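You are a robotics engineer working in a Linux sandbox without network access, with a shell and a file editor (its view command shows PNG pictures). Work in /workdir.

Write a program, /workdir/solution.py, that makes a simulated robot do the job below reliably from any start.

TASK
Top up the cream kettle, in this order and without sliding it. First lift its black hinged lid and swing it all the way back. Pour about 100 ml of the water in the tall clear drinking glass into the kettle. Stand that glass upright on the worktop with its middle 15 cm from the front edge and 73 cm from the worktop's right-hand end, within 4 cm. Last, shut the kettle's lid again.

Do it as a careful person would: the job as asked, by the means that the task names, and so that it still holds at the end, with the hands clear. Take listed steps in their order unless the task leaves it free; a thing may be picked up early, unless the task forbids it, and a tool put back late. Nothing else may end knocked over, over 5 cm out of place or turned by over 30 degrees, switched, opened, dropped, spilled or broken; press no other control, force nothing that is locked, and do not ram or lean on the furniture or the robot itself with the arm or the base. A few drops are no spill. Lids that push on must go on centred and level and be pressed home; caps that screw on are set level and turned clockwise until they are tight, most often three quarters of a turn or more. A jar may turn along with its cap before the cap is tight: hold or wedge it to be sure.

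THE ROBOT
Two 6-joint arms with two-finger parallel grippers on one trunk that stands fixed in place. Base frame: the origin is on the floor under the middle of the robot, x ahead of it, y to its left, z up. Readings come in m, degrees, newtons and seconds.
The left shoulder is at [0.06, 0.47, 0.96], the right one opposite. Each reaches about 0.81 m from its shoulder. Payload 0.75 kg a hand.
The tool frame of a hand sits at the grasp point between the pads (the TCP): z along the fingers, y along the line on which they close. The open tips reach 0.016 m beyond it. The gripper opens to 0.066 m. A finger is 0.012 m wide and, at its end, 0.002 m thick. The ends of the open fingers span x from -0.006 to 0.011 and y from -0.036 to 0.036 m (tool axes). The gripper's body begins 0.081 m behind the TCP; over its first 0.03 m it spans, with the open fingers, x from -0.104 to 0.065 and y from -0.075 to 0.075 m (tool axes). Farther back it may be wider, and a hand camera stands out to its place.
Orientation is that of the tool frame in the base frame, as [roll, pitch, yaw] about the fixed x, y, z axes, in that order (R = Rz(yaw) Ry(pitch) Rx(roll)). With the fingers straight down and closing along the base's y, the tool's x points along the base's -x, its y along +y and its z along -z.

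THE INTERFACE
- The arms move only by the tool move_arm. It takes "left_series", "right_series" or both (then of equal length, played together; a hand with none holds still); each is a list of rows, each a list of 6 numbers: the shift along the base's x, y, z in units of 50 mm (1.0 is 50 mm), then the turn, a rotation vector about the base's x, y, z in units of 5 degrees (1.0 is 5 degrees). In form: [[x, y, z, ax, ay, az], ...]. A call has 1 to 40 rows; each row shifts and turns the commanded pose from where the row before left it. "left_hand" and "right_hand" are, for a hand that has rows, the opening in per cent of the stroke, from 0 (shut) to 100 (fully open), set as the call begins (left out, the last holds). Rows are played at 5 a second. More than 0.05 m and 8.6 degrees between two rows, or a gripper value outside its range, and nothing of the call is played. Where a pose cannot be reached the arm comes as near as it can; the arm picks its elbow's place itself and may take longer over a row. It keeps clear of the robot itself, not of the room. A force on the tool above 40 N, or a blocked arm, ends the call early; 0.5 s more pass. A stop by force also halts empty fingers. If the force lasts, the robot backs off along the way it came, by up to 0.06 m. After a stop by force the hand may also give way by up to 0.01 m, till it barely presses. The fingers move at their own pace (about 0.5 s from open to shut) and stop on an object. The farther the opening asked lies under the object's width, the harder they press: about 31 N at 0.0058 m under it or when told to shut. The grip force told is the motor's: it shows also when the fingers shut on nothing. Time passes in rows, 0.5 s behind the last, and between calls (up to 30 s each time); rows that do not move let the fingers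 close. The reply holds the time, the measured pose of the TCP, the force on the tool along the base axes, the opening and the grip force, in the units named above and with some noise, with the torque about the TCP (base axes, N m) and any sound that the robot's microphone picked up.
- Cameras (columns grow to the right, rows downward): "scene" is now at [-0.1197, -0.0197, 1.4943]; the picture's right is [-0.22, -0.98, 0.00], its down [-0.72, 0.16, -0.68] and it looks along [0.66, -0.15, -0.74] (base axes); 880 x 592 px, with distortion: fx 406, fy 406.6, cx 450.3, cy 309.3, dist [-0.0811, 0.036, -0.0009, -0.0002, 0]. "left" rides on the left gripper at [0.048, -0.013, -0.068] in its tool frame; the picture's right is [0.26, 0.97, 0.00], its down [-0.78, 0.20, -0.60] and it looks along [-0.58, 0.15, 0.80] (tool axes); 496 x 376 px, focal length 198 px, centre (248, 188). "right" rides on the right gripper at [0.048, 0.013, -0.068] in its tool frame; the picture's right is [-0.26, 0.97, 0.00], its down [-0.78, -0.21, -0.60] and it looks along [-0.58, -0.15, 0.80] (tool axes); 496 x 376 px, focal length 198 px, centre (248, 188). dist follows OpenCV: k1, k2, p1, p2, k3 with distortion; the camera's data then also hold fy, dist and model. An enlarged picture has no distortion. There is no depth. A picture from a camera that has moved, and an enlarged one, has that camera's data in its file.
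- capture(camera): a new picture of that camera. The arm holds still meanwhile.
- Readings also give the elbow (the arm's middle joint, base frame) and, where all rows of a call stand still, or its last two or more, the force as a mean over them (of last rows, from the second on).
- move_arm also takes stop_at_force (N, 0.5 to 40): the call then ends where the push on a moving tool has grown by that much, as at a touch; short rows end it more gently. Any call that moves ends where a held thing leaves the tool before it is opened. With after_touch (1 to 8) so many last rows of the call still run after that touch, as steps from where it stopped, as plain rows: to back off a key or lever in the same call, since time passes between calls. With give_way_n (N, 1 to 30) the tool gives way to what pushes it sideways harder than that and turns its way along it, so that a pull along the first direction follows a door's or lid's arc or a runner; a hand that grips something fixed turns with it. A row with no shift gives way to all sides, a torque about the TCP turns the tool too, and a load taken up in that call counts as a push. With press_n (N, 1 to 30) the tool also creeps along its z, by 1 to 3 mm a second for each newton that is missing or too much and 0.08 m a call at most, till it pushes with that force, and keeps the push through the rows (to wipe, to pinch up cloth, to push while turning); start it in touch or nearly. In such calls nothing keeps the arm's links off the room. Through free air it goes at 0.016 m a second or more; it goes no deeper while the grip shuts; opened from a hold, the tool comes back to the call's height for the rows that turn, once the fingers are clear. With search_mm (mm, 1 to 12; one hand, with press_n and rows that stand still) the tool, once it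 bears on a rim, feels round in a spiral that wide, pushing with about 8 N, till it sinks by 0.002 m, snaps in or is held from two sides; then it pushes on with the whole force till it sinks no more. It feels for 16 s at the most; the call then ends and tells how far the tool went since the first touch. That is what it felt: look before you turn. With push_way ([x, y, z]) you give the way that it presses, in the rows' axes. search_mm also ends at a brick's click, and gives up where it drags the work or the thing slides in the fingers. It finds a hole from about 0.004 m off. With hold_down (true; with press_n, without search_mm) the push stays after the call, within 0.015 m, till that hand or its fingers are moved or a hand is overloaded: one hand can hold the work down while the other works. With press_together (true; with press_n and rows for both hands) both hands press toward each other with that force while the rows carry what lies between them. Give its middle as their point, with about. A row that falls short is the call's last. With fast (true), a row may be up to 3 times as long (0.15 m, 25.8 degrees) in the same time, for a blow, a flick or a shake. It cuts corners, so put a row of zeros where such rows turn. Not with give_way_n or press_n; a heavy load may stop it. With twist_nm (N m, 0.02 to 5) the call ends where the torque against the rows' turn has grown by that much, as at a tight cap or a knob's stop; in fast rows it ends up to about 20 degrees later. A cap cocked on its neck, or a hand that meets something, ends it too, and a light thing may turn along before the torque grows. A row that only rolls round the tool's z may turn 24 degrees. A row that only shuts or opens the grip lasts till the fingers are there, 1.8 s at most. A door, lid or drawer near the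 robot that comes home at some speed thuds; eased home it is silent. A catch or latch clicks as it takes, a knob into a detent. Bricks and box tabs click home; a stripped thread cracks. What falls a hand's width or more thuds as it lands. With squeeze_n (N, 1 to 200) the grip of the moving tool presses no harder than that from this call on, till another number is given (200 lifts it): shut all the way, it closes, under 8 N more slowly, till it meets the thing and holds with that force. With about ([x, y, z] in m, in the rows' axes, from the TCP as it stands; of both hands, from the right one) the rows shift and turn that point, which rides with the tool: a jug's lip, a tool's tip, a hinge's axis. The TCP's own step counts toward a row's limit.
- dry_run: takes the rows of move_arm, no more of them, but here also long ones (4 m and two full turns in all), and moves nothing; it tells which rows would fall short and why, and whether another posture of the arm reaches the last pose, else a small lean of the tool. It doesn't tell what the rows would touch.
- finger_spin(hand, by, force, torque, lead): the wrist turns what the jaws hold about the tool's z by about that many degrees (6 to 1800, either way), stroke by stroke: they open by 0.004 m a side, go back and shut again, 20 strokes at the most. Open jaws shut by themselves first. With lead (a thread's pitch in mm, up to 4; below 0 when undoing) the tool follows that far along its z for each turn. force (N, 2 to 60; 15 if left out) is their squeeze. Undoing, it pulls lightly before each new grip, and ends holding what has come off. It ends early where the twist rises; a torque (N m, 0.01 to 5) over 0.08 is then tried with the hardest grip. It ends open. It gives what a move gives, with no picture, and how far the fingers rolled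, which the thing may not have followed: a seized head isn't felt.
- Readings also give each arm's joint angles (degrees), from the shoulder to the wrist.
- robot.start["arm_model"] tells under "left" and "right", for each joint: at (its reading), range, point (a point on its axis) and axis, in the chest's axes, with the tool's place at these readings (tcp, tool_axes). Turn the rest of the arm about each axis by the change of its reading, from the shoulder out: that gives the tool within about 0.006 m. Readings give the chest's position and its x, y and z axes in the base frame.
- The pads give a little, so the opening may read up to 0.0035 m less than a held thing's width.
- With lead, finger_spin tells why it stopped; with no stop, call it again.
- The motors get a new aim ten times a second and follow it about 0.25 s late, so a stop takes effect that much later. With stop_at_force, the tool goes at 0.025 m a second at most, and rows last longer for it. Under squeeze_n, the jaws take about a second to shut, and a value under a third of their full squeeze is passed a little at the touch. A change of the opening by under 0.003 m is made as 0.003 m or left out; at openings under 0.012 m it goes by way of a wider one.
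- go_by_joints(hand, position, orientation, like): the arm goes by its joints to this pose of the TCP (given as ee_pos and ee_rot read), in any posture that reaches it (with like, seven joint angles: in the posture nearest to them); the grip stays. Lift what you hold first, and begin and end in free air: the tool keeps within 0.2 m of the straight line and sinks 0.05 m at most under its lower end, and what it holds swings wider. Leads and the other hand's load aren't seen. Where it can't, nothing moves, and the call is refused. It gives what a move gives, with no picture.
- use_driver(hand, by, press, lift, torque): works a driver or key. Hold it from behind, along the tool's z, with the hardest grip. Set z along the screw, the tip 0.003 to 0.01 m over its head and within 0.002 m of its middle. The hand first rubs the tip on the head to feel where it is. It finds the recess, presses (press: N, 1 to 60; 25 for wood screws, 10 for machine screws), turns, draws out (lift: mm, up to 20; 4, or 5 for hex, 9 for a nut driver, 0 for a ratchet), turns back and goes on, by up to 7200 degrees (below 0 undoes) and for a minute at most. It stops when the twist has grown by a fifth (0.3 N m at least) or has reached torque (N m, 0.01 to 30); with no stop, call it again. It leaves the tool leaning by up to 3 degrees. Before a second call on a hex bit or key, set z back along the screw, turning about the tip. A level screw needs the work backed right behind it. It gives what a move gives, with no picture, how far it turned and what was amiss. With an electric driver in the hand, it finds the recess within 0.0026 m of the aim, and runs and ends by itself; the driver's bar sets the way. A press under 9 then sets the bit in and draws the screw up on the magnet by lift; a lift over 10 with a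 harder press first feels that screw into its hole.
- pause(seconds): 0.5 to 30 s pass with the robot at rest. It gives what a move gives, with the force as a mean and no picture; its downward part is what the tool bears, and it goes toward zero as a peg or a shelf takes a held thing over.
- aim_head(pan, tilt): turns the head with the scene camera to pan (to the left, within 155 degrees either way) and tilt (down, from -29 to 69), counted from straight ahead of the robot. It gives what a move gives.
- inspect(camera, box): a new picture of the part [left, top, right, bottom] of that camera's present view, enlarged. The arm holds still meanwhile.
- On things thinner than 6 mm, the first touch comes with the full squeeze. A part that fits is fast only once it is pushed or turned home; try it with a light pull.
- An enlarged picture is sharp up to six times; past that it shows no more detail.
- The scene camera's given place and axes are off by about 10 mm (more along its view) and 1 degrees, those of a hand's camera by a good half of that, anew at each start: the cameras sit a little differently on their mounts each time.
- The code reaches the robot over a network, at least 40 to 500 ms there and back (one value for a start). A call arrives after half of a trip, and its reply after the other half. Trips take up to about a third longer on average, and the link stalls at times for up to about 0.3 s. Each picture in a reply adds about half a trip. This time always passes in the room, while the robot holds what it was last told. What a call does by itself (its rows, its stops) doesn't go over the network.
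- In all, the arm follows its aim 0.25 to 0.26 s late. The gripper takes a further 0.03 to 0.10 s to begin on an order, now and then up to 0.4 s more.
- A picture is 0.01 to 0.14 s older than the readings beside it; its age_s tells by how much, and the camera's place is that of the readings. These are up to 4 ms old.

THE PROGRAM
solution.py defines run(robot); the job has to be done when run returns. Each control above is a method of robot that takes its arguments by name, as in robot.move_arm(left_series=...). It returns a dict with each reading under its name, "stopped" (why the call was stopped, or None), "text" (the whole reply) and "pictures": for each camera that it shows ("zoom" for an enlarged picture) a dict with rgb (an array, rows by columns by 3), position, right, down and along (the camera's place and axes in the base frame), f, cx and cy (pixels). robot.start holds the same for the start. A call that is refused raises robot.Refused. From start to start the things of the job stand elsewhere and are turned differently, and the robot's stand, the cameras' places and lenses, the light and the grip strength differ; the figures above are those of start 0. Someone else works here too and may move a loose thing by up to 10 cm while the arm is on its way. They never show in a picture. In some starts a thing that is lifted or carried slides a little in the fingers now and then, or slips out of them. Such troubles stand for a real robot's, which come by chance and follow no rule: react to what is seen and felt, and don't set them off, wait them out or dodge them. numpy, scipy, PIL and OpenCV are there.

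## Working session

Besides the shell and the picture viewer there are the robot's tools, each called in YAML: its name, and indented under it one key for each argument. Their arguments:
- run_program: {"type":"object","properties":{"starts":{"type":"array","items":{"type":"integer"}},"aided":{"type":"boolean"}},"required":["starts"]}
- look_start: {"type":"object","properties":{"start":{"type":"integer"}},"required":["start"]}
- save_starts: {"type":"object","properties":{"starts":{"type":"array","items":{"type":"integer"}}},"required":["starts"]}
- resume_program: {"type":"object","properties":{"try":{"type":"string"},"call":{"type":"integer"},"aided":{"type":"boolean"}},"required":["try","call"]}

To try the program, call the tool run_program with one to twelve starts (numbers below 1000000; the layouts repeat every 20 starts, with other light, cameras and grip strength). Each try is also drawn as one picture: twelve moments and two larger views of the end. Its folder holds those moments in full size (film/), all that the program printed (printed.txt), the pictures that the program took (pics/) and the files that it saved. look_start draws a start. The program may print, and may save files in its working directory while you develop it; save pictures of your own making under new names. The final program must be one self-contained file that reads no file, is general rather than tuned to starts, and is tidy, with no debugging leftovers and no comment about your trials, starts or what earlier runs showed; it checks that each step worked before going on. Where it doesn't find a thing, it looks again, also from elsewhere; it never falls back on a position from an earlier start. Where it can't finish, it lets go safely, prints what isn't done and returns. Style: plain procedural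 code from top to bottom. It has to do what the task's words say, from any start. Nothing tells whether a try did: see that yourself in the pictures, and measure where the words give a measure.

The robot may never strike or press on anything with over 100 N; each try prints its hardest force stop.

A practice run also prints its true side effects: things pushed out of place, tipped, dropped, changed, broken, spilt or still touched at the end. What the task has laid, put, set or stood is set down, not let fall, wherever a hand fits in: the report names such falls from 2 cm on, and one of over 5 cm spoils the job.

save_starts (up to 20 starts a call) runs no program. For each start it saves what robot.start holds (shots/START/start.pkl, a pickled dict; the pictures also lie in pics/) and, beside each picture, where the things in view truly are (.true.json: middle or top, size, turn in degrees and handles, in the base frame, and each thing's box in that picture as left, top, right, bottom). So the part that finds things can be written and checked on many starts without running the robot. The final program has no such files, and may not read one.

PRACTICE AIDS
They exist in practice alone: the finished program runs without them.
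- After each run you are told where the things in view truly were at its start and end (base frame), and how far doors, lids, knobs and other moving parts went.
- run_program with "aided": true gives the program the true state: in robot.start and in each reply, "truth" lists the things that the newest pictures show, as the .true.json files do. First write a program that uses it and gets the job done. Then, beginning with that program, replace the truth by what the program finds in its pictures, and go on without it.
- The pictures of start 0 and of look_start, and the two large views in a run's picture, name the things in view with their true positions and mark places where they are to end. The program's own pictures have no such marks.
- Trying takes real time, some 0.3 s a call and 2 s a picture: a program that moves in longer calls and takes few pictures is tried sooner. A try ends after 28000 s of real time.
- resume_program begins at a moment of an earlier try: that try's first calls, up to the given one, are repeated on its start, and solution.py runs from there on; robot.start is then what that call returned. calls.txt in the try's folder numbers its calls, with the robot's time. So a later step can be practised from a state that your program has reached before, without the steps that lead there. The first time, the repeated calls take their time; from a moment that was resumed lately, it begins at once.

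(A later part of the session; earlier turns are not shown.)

```bash
cd /workdir && ls src dev && wc -l src/*.py
```

```text
dev:
a1.py
a10.py
a11.py
a12.py
a2.py
a3.py
a4.py
a5.py
a6.py
a7.py
a8.py
a9.py
a_fric.py
base.py
e1.py
e2.py
e3.py
f1.py
f2.py
g1.py
k1.py
k2.py
k3.py
lib.py
mk.sh
ov.py
p1.py
p2.py
p3.py
p4.py
p5.py
plan.py
sheet.py
t_chain.py
t_lay.py
t_lid.py
t_marg.py
t_p3.py
t_plan.py
t_relay.py
vis.py
w1.py
w2.py
x_fric.py
x_lid.py
x_side.py

src:
a_head.py
b_plan.py
c_vision.py
d_find.py
e_move.py
f_job.py
mk.sh
z_dbg.py
  229 src/a_head.py
  215 src/b_plan.py
  272 src/c_vision.py
  181 src/d_find.py
  164 src/e_move.py
  329 src/f_job.py
   23 src/z_dbg.py
 1413 total
```

```bash
cd /workdir && cat src/a_head.py src/b_plan.py
```

```text
"""Top up the kettle from the tall glass, stand the glass at its place, shut the lid."""
import cv2
import numpy as np
from scipy.optimize import least_squares
from scipy.spatial.transform import Rotation

X, Y, Z = np.eye(3)
HANDS = ("left", "right")
OTHER = {"left": "right", "right": "left"}

# The job
POUR_ML = 100.0
GOAL_FROM_EDGE = 0.15
GOAL_FROM_END = 0.73
WORKTOP_Z = 0.91

# The kettle, in its own frame: origin under its axis, x toward the handle
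RIM_Z = 0.196
MOUTH_R = 0.055
HINGE = np.array([0.0625, 0.0, 0.199])
KNOB = np.array([-0.012, 0.0, 0.221])
LID_OPEN = 82.0

# The glass
GLASS_H = 0.15
GLASS_R = 0.0315
RIM_R = 0.031
BORE_R = 0.0287
FLOOR_H = 0.013
GRIP_HEIGHT = 0.09
GRIP_PITCH = 20.0
LIFT = 0.03
STREAM_THROW = 0.012

# The arms
SHOULDER = {"left": np.array([0.06, 0.47, 0.96]), "right": np.array([0.06, -0.47, 0.96])}
INWARD = {"left": -1, "right": 1}
UPPER_ARM, FOREARM, WRIST_TO_TCP, ARM_BEND = 0.3059, 0.300, 0.1998, 11.25
JOINT_LOW = np.array([-175, -104, 2, -175, -105, -175])
JOINT_HIGH = np.array([175, 70, 178, 175, 126, 175])
JOINT_PLAY = np.array([0.14, 0.8, 0.38, 0.15, 0.2, 0.12])  # degrees by which friction holds a joint back
SHOULDER_SAG = 4.0  # degrees for each metre that the wrist is held out

# A grip on the glass: the hand, whether its wrist is bent inward (1) or outward (-1), and the
# wrist's posture. The joints' limits allow no change of grip while the glass is held.
GRIPS = [(hand, way, posture) for hand in HANDS for way in (1, -1) for posture in (0, 1)]
RELAY_COST = 6.0


class Trouble(Exception):
    """A step cannot be finished."""


# ---------------------------------------------------------------- geometry

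def unit(v):
    v = np.asarray(v, float)
    return v / (np.linalg.norm(v, axis=-1, keepdims=True) + 1e-12)


def rotation(vector):
    """Rotation matrices for rotation vectors in degrees."""
    vector = np.radians(np.asarray(vector, float))
    return Rotation.from_rotvec(vector.reshape(-1, 3)).as_matrix().reshape(vector.shape + (3,))


def turn(axis, degrees):
    return rotation(np.asarray(degrees, float)[..., None] * axis)


def flip(R):
    return np.swapaxes(R, -1, -2)


def turn_between(A, B):
    """The rotation vectors, in degrees, that take the axes A to the axes B."""
    D = B @ flip(A)
    return np.degrees(Rotation.from_matrix(D.reshape(-1, 3, 3)).as_rotvec()).reshape(D.shape[:-1])


def swing_between(a, b):
    """The shortest rotation vector, in degrees, that takes the direction a to the direction b."""
    return unit(np.cross(a, b)) * np.degrees(np.arccos(np.clip(a @ b, -1, 1)))


def apply(R, v):
    return (R @ np.asarray(v, float)[..., None])[..., 0]


def grid(*axes):
    return np.stack(np.meshgrid(*axes, indexing="ij"), -1).reshape(-1, len(axes))


def bearing(v):
    return np.degrees(np.arctan2(v[..., 1], v[..., 0]))


def tool_axes(azimuth, pitch):
    """Fingers pointing to the azimuth and down by the pitch, with the hand camera on top."""
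    return turn(Z, azimuth) @ turn(Y, 90 + np.asarray(pitch)) @ turn(Z, 180)


# ---------------------------------------------------------------- arm model

def arm_pose(hand, q):
    side = INWARD[hand]
    swing = turn(Z, side * q[0])
    fore = swing @ turn(Y, q[1] + q[2])
    R = fore @ turn(Z, side * q[3]) @ turn(Y, q[4]) @ turn(Z, side * q[5])
    elbow = SHOULDER[hand] + swing @ turn(Y, q[1] + ARM_BEND) @ Z * UPPER_ARM
    return elbow + fore[:, 2] * FOREARM + R[:, 2] * WRIST_TO_TCP, R


def arm_joints(hand, p, R):
    """Joint angles for both wrist postures, the elbow, the wrist and the reach to spare."""
    side = INWARD[hand]
    wrist = p - R[..., 2] * WRIST_TO_TCP
    w = wrist - SHOULDER[hand]
    spare = UPPER_ARM + FOREARM - np.linalg.norm(w, axis=-1)
    d = UPPER_ARM + FOREARM - np.clip(spare, 1e-4, 0.55)
    swing = bearing(w)
    lean = np.degrees(np.arctan2(np.hypot(w[..., 0], w[..., 1]), w[..., 2])
                      - np.arccos((UPPER_ARM ** 2 + d ** 2 - FOREARM ** 2) / (2 * UPPER_ARM * d)))
    fold = np.degrees(np.arccos((d ** 2 - UPPER_ARM ** 2 - FOREARM ** 2) / (2 * UPPER_ARM * FOREARM)))
    upper = turn(Z, swing) @ turn(Y, lean)
    W = flip(upper @ turn(Y, fold)) @ R
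    bend = np.degrees(np.arccos(np.clip(W[..., 2, 2], -1, 1)))
    q = [np.stack([side * swing, lean - ARM_BEND, fold + ARM_BEND, side * bearing(s * W[..., 2]), s * bend,
                   side * bearing(s * W[..., 2, :] * [-1, 1, 1])], -1) for s in (1, -1)]
    return np.array(q), SHOULDER[hand] + upper[..., 2] * UPPER_ARM, wrist, spare


def ease(hand, p, R):
    """For paths p[..., step, 3] and both wrist postures: the least margin, in degrees or
    millimetres, to a joint's limit, to the straight wrist and to the reach at which the joints'
    friction begins to read as a hard push."""
    q, _, _, spare = arm_joints(hand, p, R)
    q = np.degrees(np.unwrap(np.radians(q), axis=-2))
    to_limit = np.minimum(q - JOINT_LOW, JOINT_HIGH - q).min(-1)
    return np.minimum(np.minimum(to_limit, 1.5 * (np.abs(q[..., 4]) - 10)), 800 * (spare - 0.02)).min(-1)


def hand_balls(opening):
    """Balls (x, y, z, radius) in the tool frame that fill the gripper."""
    finger = [(-.001, .001, .013, .003), (.007, .001, .013, .003), (-.003, .003, 0, .004), (.009, .003, 0, .004),
              (-.006, .005, -.015, .005), (.012, .005, -.015, .005), (-.011, .008, -.03, .007),
              (.017, .008, -.03, .007), (-.016, .012, -.05, .011), (.024, .012, -.05, .011),
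              (-.012, .012, -.07, .013), (.02, .012, -.07, .013)]
    balls = [(x, s * (opening / 2 + y), z, r) for s in (1, -1) for x, y, z, r in finger]
    balls += [(x, y, -.096, .019) for x in (-.018, .018) for y in (-.06, -.03, 0, .03, .06)]
    balls += [(-.087, 0, -.116, .031), (-.05, 0, -.125, .022), (.052, 0, -.072, .022),
              (0, 0, -.145, .04), (0, 0, -.2, .045)]
    return np.array(balls)


def loaded_balls(hold):
    """The same for a gripper with the glass in it; hold is the glass's pose in the tool frame."""
    glass = [(0, 0, z, GLASS_R) for z in (0.035, 0.06, 0.09, 0.115)]
    glass += [(*(turn(Z, a) @ X * 0.026)[:2], z, 0.007) for a in range(0, 360, 45) for z in (0.006, 0.144)]
    glass = np.array(glass)
    glass[:, :3] = hold[0] + glass[:, :3] @ hold[1].T
    return np.vstack([hand_balls(2 * GLASS_R), glass])


def arm_balls(hand, p, R, balls):
    """Middles and radii of the balls that fill the hand and the forearm at these poses."""
    _, elbow, wrist, _ = arm_joints(hand, p, R)
    part = np.array([[0.2], [0.4], [0.6], [0.8]])
    fore = wrist[..., None, :] * (1 - part) + elbow[..., None, :] * part
    middles = np.concatenate([p[..., None, :] + balls[:, :3] @ flip(R), fore], -2)
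    return middles.astype(np.float32), np.r_[balls[:, 3], [0.04] * 4]


# ---------------------------------------------------------------- room model

def to_corner(a, b):
    return np.hypot(np.maximum(a, 0), np.maximum(b, 0)) + np.minimum(np.maximum(a, b), 0)


def to_segment(P, a, b):
    d = np.subtract(b, a)
    t = np.clip((P - a) @ d / (d @ d), 0, 1)
    return np.linalg.norm(P - a - t[..., None] * d, axis=-1)


def to_body(P):
    """Distance from points in the kettle's frame to its body, spout, handle and switch."""
    d = to_corner(np.hypot(P[..., 0], P[..., 1]) - (0.082 - 0.112 * P[..., 2]), P[..., 2] - RIM_Z)
    for a, b, r in (([-.05, 0, .18], [-.074, 0, .188], .011), ([.06, 0, .177], [.113, 0, .179], .012),
                    ([.123, 0, .168], [.127, 0, .05], .013), ([.04, -.07, .022], [.055, -.1, .022], .018)):
        d = np.minimum(d, to_segment(P, a, b) - r)
    return d


def to_lid(P, angle, with_knob=True):
    cos, sin = np.cos(np.radians(angle)), np.sin(np.radians(angle))
    x, y, z = P[..., 0] - HINGE[0], P[..., 1], P[..., 2] - HINGE[2]
    u, v = x * cos - z * sin + HINGE[0], x * sin + z * cos
    out = np.hypot(u, y)
    dome = 0.009 - 0.006 * np.minimum(out / 0.059, 1) ** 2
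    d = to_corner(np.maximum(out - 0.059, -0.038 - u), np.maximum(-0.003 - v, v - dome))
    if with_knob:
        d = np.minimum(d, np.sqrt((u - KNOB[0]) ** 2 + y ** 2 + (v - 0.02) ** 2) - 0.012)
    return d


def to_room(room, P):
    """Distance to the standing glass, the worktop, the crockery at its back and the wall cabinet."""
    back, up = P[..., 0] - room["edge"], P[..., 2] - WORKTOP_Z
    d = np.minimum(to_corner(0.33 - back, up - 0.11), to_corner(0.45 - back, up - 0.3))
    d = np.minimum(d, np.minimum(up + 0.012, to_corner(0.34 - back, 0.48 - up)))
    if room["glass"] is not None:
        off = P - room["glass"]
        d = np.minimum(d, to_corner(np.hypot(off[..., 0], off[..., 1]) - GLASS_R, off[..., 2] - GLASS_H))
    return d


def in_kettle(room, P):
    return (P - room["kettle"]) @ turn(Z, room["yaw"])


def gaps(room, hand, p, R, balls, others=()):
    """The arm's least distance to everything known, in millimetres, at each pose."""
    P, r = arm_balls(hand, p, R, balls)
    K = in_kettle(room, P)
    d = np.minimum(np.minimum(to_body(K), to_lid(K, room["lid"])), to_room(room, P))
    for middle, radius in others:
        d = np.minimum(d, np.linalg.norm(P - middle, axis=-1) - radius)
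    return 1000 * (d - r).min(-1)


# ---------------------------------------------------------------- planning

def best_of(ease_of, gap_of, bonus, need_gap, enough_ease=20):
    """Picks among candidate paths. ease_of is [posture, candidate]; gap_of(indices) gives the
    candidates' least gaps. Returns the score, the candidate and the wrist posture, or None."""
    margin = ease_of.max(0)
    hope = np.where(margin > 2, np.minimum(margin, enough_ease) + bonus, -np.inf)
    order = np.argsort(-hope)[:np.isfinite(hope).sum()]
    best = None
    for part in np.array_split(order, len(order) // 60 + 1):
        if not len(part) or (best and best[0] >= hope[part[0]]):
            break
        gap = gap_of(part)
        score = np.where(gap > 0, hope[part] - 30 * np.maximum(1 - gap / need_gap, 0), -np.inf)
        if np.isfinite(score.max()) and (not best or score.max() > best[0]):
            i = part[score.argmax()]
            best = (score.max(), i, ease_of[:, i].argmax())
    return best


def only(ease_of, posture):
    """Rules out the other wrist posture, unless posture is None."""
    if posture is not None:
        ease_of[1 - posture] = -np.inf
    return ease_of


def knob_path(room, options, angles):
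    """Tool poses that ride on the knob. An option gives the fingers' azimuth and pitch with the
    lid shut, and how far toward their tips the knob lies."""
    K = turn(Z, room["yaw"])
    R = turn(K[:, 1], angles) @ tool_axes(options[..., 0], options[..., 1])[..., None, :, :]
    knob = room["kettle"] + (HINGE + turn(Y, angles) @ (KNOB - HINGE)) @ K.T
    return knob - R[..., 2] * options[..., 2, None, None], R


def plan_lid(room, hand):
    """How this hand can take the knob and swing the lid: (score, hand, option, posture) or None."""
    options = grid(bearing(room["kettle"] - SHOULDER[hand]) + np.arange(-70, 71, 4.),
                   (10, 13, 16, 20, 24, 30, 36), (0.002, 0.008))
    angles = np.r_[0, 0, np.linspace(0, LID_OPEN + 2, 8), LID_OPEN]
    p, R = knob_path(room, options, angles)
    p = p - R[..., 2] * np.r_[0.06, 0.03, [0] * 8, 0.06][:, None] + Z * np.r_[0.035, 0.02, [0] * 9][:, None]

    def gap_of(i):
        P, r = arm_balls(hand, p[i], R[i], hand_balls(0.021))
        K = in_kettle(room, P)
        d = np.minimum(to_body(K) - 0.004, to_lid(K, angles[:, None], False))
        return 1000 * (np.minimum(d, to_room(room, P) - 0.02) - r).min((1, 2))

    best = best_of(ease(hand, p, R), gap_of, -0.3 * np.abs(options[:, 1] - 22) - 600 * options[:, 2], 4)
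    return best and (best[0], hand, options[best[1]], best[2])


def side_hold():
    """Pose of the glass in the tool frame when it is gripped from the side."""
    R = tool_axes(0, GRIP_PITCH)
    return -R.T @ Z * GRIP_HEIGHT, R.T


def carrying(hold, foot, axes):
    """The tool pose that puts the held glass's foot and axes here."""
    R = axes @ hold[1].T
    return foot - R @ hold[0], R


def pour_path(room, hold, option, tilts):
    """Tool poses that bring the lip over the kettle while tilting the glass. An option gives the
    fingers' azimuth, the side to which the foot swings, the tilt axis's skew, the lip's place over
    the mouth, and its shift from there when upright; both toward the foot, toward the arm and up."""
    option, tilts = np.asarray(option)[..., None, :], np.asarray(tilts)
    azimuth, side = option[..., 0], np.sign(option[..., 1])
    axis = turn(Z, azimuth + option[..., 2])[..., 0]
    foot_way = side[..., None] * np.cross(Z, axis)
    tip = turn(axis, side * tilts)
    shift = option[..., 3:6] + option[..., 6:9] * np.clip(1 - tilts[:, None] / 58, 0, 1) ** [2, 2, 1]
    lip = (room["kettle"] + Z * (RIM_Z + shift[..., 2:]) + foot_way * (STREAM_THROW + shift[..., :1])
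           - axis * shift[..., 1:2])
    return carrying(hold, lip - apply(tip, Z * GLASS_H - foot_way * GLASS_R), tip @ turn(Z, azimuth))


def plan_pour(room, grip, hold):
    """How the glass can be poured from with this grip: the score and the option for pour_path."""
    hand, way, posture = grip
    low, high = np.array([[-10, -1, -25, -0.02, -0.02, 0.04, 0, 0, 0], [70, 1, 25, 0.02, 0.02, 0.085, 0.14, 0.08, 0.14]])
    dice, found = np.random.default_rng(0), (-np.inf, None, None)
    for stride in (1, 1, 0.2, 0.15, 0.1, 0.07):
        if stride == 1 or found[1] is None:
            drawn = dice.uniform(low, high, (1500, 9))
        else:
            drawn = np.clip(found[2] + stride * (high - low) * dice.normal(size=(500, 9)), low, high)
        options = np.c_[bearing(room["kettle"] - SHOULDER[hand]) + way * INWARD[hand] * drawn[:, 0], drawn[:, 1:]]
        p, R = pour_path(room, hold, options, [0, 10, 20, 30, 40, 50, 60, 72, 84])
        roll = arm_joints(hand, p[:, 0], R[:, 0])[0][posture, :, 3]
        margin = np.where(roll * way * (1 - 2 * posture) > 10, only(ease(hand, p, R), posture), -np.inf)
        bonus = (9 + 3 * way - 0.1 * np.abs(drawn[:, 2]) - (np.hypot(drawn[:, 3], drawn[:, 4]) / 0.012) ** 2
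                 - 200 * drawn[:, 5] - 5 * drawn[:, 6:].sum(1))
        best = best_of(np.where(np.minimum(margin, 20) + bonus > found[0], margin, -np.inf),
                       lambda i: gaps({**room, "glass": None}, hand, p[i], R[i], loaded_balls(hold)).min(1), bonus, 24)
        if best and best[0] > found[0]:
            found = best[0], options[best[1]], drawn[best[1]]
    return found[:2]


def side_path(foot, azimuth):
    """Poses from which the hand looks at an upright glass, far and near, the grip and the lift."""
    R = tool_axes(azimuth, GRIP_PITCH)[..., None, :, :]
    back, up = np.array([[0.08, 0.045, 0, 0], [0.065, 0.003, 0, LIFT]])[..., None]
    p = foot[..., None, :] + Z * (GRIP_HEIGHT + up) - turn(Z, azimuth)[..., None, :, 0] * back
    return p, np.broadcast_to(R, p.shape + (3,))


def side_access(room, hand, way, feet):
    """How easily the hand takes or leaves the glass at these places, and from which azimuths;
    both as [posture, place]."""
    offsets = np.arange(10, 81, 7.)
    azimuths = bearing(feet - SHOULDER[hand])[:, None] + way * INWARD[hand] * offsets
    p, R = side_path(feet[:, None], azimuths)
    margin = ease(hand, p, R)
    gap, easy = np.zeros(azimuths.shape), margin.max(0) > 2
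    gap[easy] = gaps({**room, "glass": None}, hand, p[easy], R[easy], hand_balls(0.066)).min(1)
    score = np.minimum(margin, 20) - 30 * np.maximum(1 - gap / 30, 0) - 0.03 * np.abs(offsets - 35) - (way < 0)
    score = np.where((margin > 2) & (gap > 0), score, -np.inf)
    return score.max(-1), azimuths[np.arange(len(feet)), score.argmax(-1)]


def goal_of(room):
    return np.array([room["edge"] + GOAL_FROM_EDGE, room["end"] + GOAL_FROM_END, WORKTOP_Z])


def free_places(room):
    """Where the glass may stand for a while, in sight and apart from its goal, and how good each is."""
    feet = grid(room["edge"] + np.arange(0.055, 0.24, 0.02), room["end"] + np.arange(0.15, 0.9, 0.02), [WORKTOP_Z])
    K = in_kettle(room, feet[:, None] + Z * np.array([[0.02], [0.08], [0.15]]))
    to_kettle = np.minimum(to_body(K), to_lid(K, room["lid"])).min(1) - GLASS_R
    in_sight = sight_is_free(K[:, 0], in_kettle(room, room["eye"]), lambda Q: to_body(Q) - GLASS_R)
    worth = 20 - 400 * np.maximum(0.05 - to_kettle, 0) - 200 * np.maximum(room["edge"] + 0.08 - feet[:, 0], 0)
    keep = in_sight & (to_kettle > 0.025) & (np.linalg.norm(feet - goal_of(room), axis=1) > 0.07)
    return feet[keep], worth[keep]


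def plan_carry(room, to_pour, grip=None):
    """The next leg of the glass's way, either to a hand that can pour or to the goal. The way may
    lead over free places, where one grip leaves the glass and another takes it.
    Returns the grip and where that leaves the glass; None stands for pouring."""
    free, worth = free_places(room)
    feet, worth = np.vstack([free, goal_of(room), room["stood"]]), np.r_[worth, -np.inf, -np.inf]
    access = np.concatenate([side_access(room, hand, way, feet)[0] for hand, way, _ in GRIPS[::2]])
    access[:, :-2] = np.minimum(access[:, :-2], worth[:-2] + 0.1 * access[:, :-2])
    pouring = np.array([plan_pour(room, g, side_hold())[0] if to_pour else -np.inf for g in GRIPS])
    standing = np.full(len(feet), -np.inf)
    standing[-2] = -np.inf if to_pour else np.inf
    for _ in range(3):
        leaving = np.minimum(access, standing) - 3 * np.linalg.norm(feet - room["stood"], axis=1)
        holding = np.maximum(pouring, leaving.max(1))
        standing[:-2] = np.minimum(access, holding[:, None]).max(0)[:-2] - RELAY_COST
    taking = np.minimum(access[:, -1], holding) if grip is None else np.where([g == grip for g in GRIPS], holding, -np.inf)
    k = taking.argmax()
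    if not np.isfinite(taking[k]):
        raise Trouble("no hand can bring the glass where it has to go")
    dbg('carry plan', GRIPS[k], taking[k], 'pour', pouring[k], feet[leaving[k].argmax()], access[k, -1], access[k, leaving[k].argmax()])
    return GRIPS[k], None if pouring[k] >= holding[k] else feet[leaving[k].argmax()]


def plan_route(room, hand, posture, start, end, balls, others=()):
    """A smooth path between two poses that is easy for the arm and clear of the room.
    Its turns stray from the shortest only about the vertical, so a glass stays upright."""
    dice = np.random.default_rng(0)
    size = np.repeat([0, 0.15, 0.4, 0.7, 1.0], [1, 60, 150, 200, 200])[:, None, None]
    bends = (dice.normal(size=(len(size), 2, 4)) + [-0.3, 0, 0.6, 0]) * [0.1, 0.07, 0.1, 25] * size

    def paths(i, steps):
        t = np.linspace(0, 1, steps)[:, None]
        stray = np.hstack([t * (1 - t) ** 2, t ** 2 * (1 - t)]) * 6 @ bends[i]
        return (start[0] + t * (end[0] - start[0]) + stray[..., :3],
                turn(Z, stray[..., 3]) @ rotation(t * turn_between(start[1], end[1])) @ start[1])

    p, R = paths(slice(None), 25)
    length = np.linalg.norm(np.diff(p, axis=1), axis=-1).sum(1)
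    wanted = np.full(p.shape[:2], 40.0)
    for pose in (start, end):
        there = gaps(room, hand, *pose, balls, others)
        wanted = np.minimum(wanted, there + 250 * np.linalg.norm(p - pose[0], axis=-1))
    best = best_of(only(ease(hand, p[:, 1:], R[:, 1:]), posture),
                   lambda i: (gaps(room, hand, p[i], R[i], balls, others) - wanted[i]).min(1) + 25,
                   -15 * length - 0.02 * np.abs(bends[:, :, 3]).sum(1), 25)
    return best and paths(best[1], 60)


def folded(q):
    """The joints with the arm folded up out of the way and the wrist left as it is."""
    return np.r_[5, -40, 110, q[3:]]


def held_at_tilt(degrees):
    """Millilitres that stay in the glass at this tilt."""
    across = np.linspace(-1, 1, 201) * BORE_R
    depth = np.clip(GLASS_H - FLOOR_H - (BORE_R - across) * np.tan(np.radians(degrees))[..., None], 0, None)
    return 1e6 * (depth * 2 * np.sqrt(BORE_R ** 2 - across ** 2)).sum(-1) * BORE_R / 100


def tilt_that_leaves(millilitres):
    tilts = np.linspace(88, 0, 177)
    return np.interp(millilitres, held_at_tilt(tilts), tilts)


def volume_at(depth):
    """Millilitres in the upright glass when the water lies this far below the rim."""
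    return 1e6 * np.pi * BORE_R ** 2 * (GLASS_H - FLOOR_H - depth)


def depth_of(millilitres):
    return GLASS_H - FLOOR_H - millilitres / (1e6 * np.pi * BORE_R ** 2)
```

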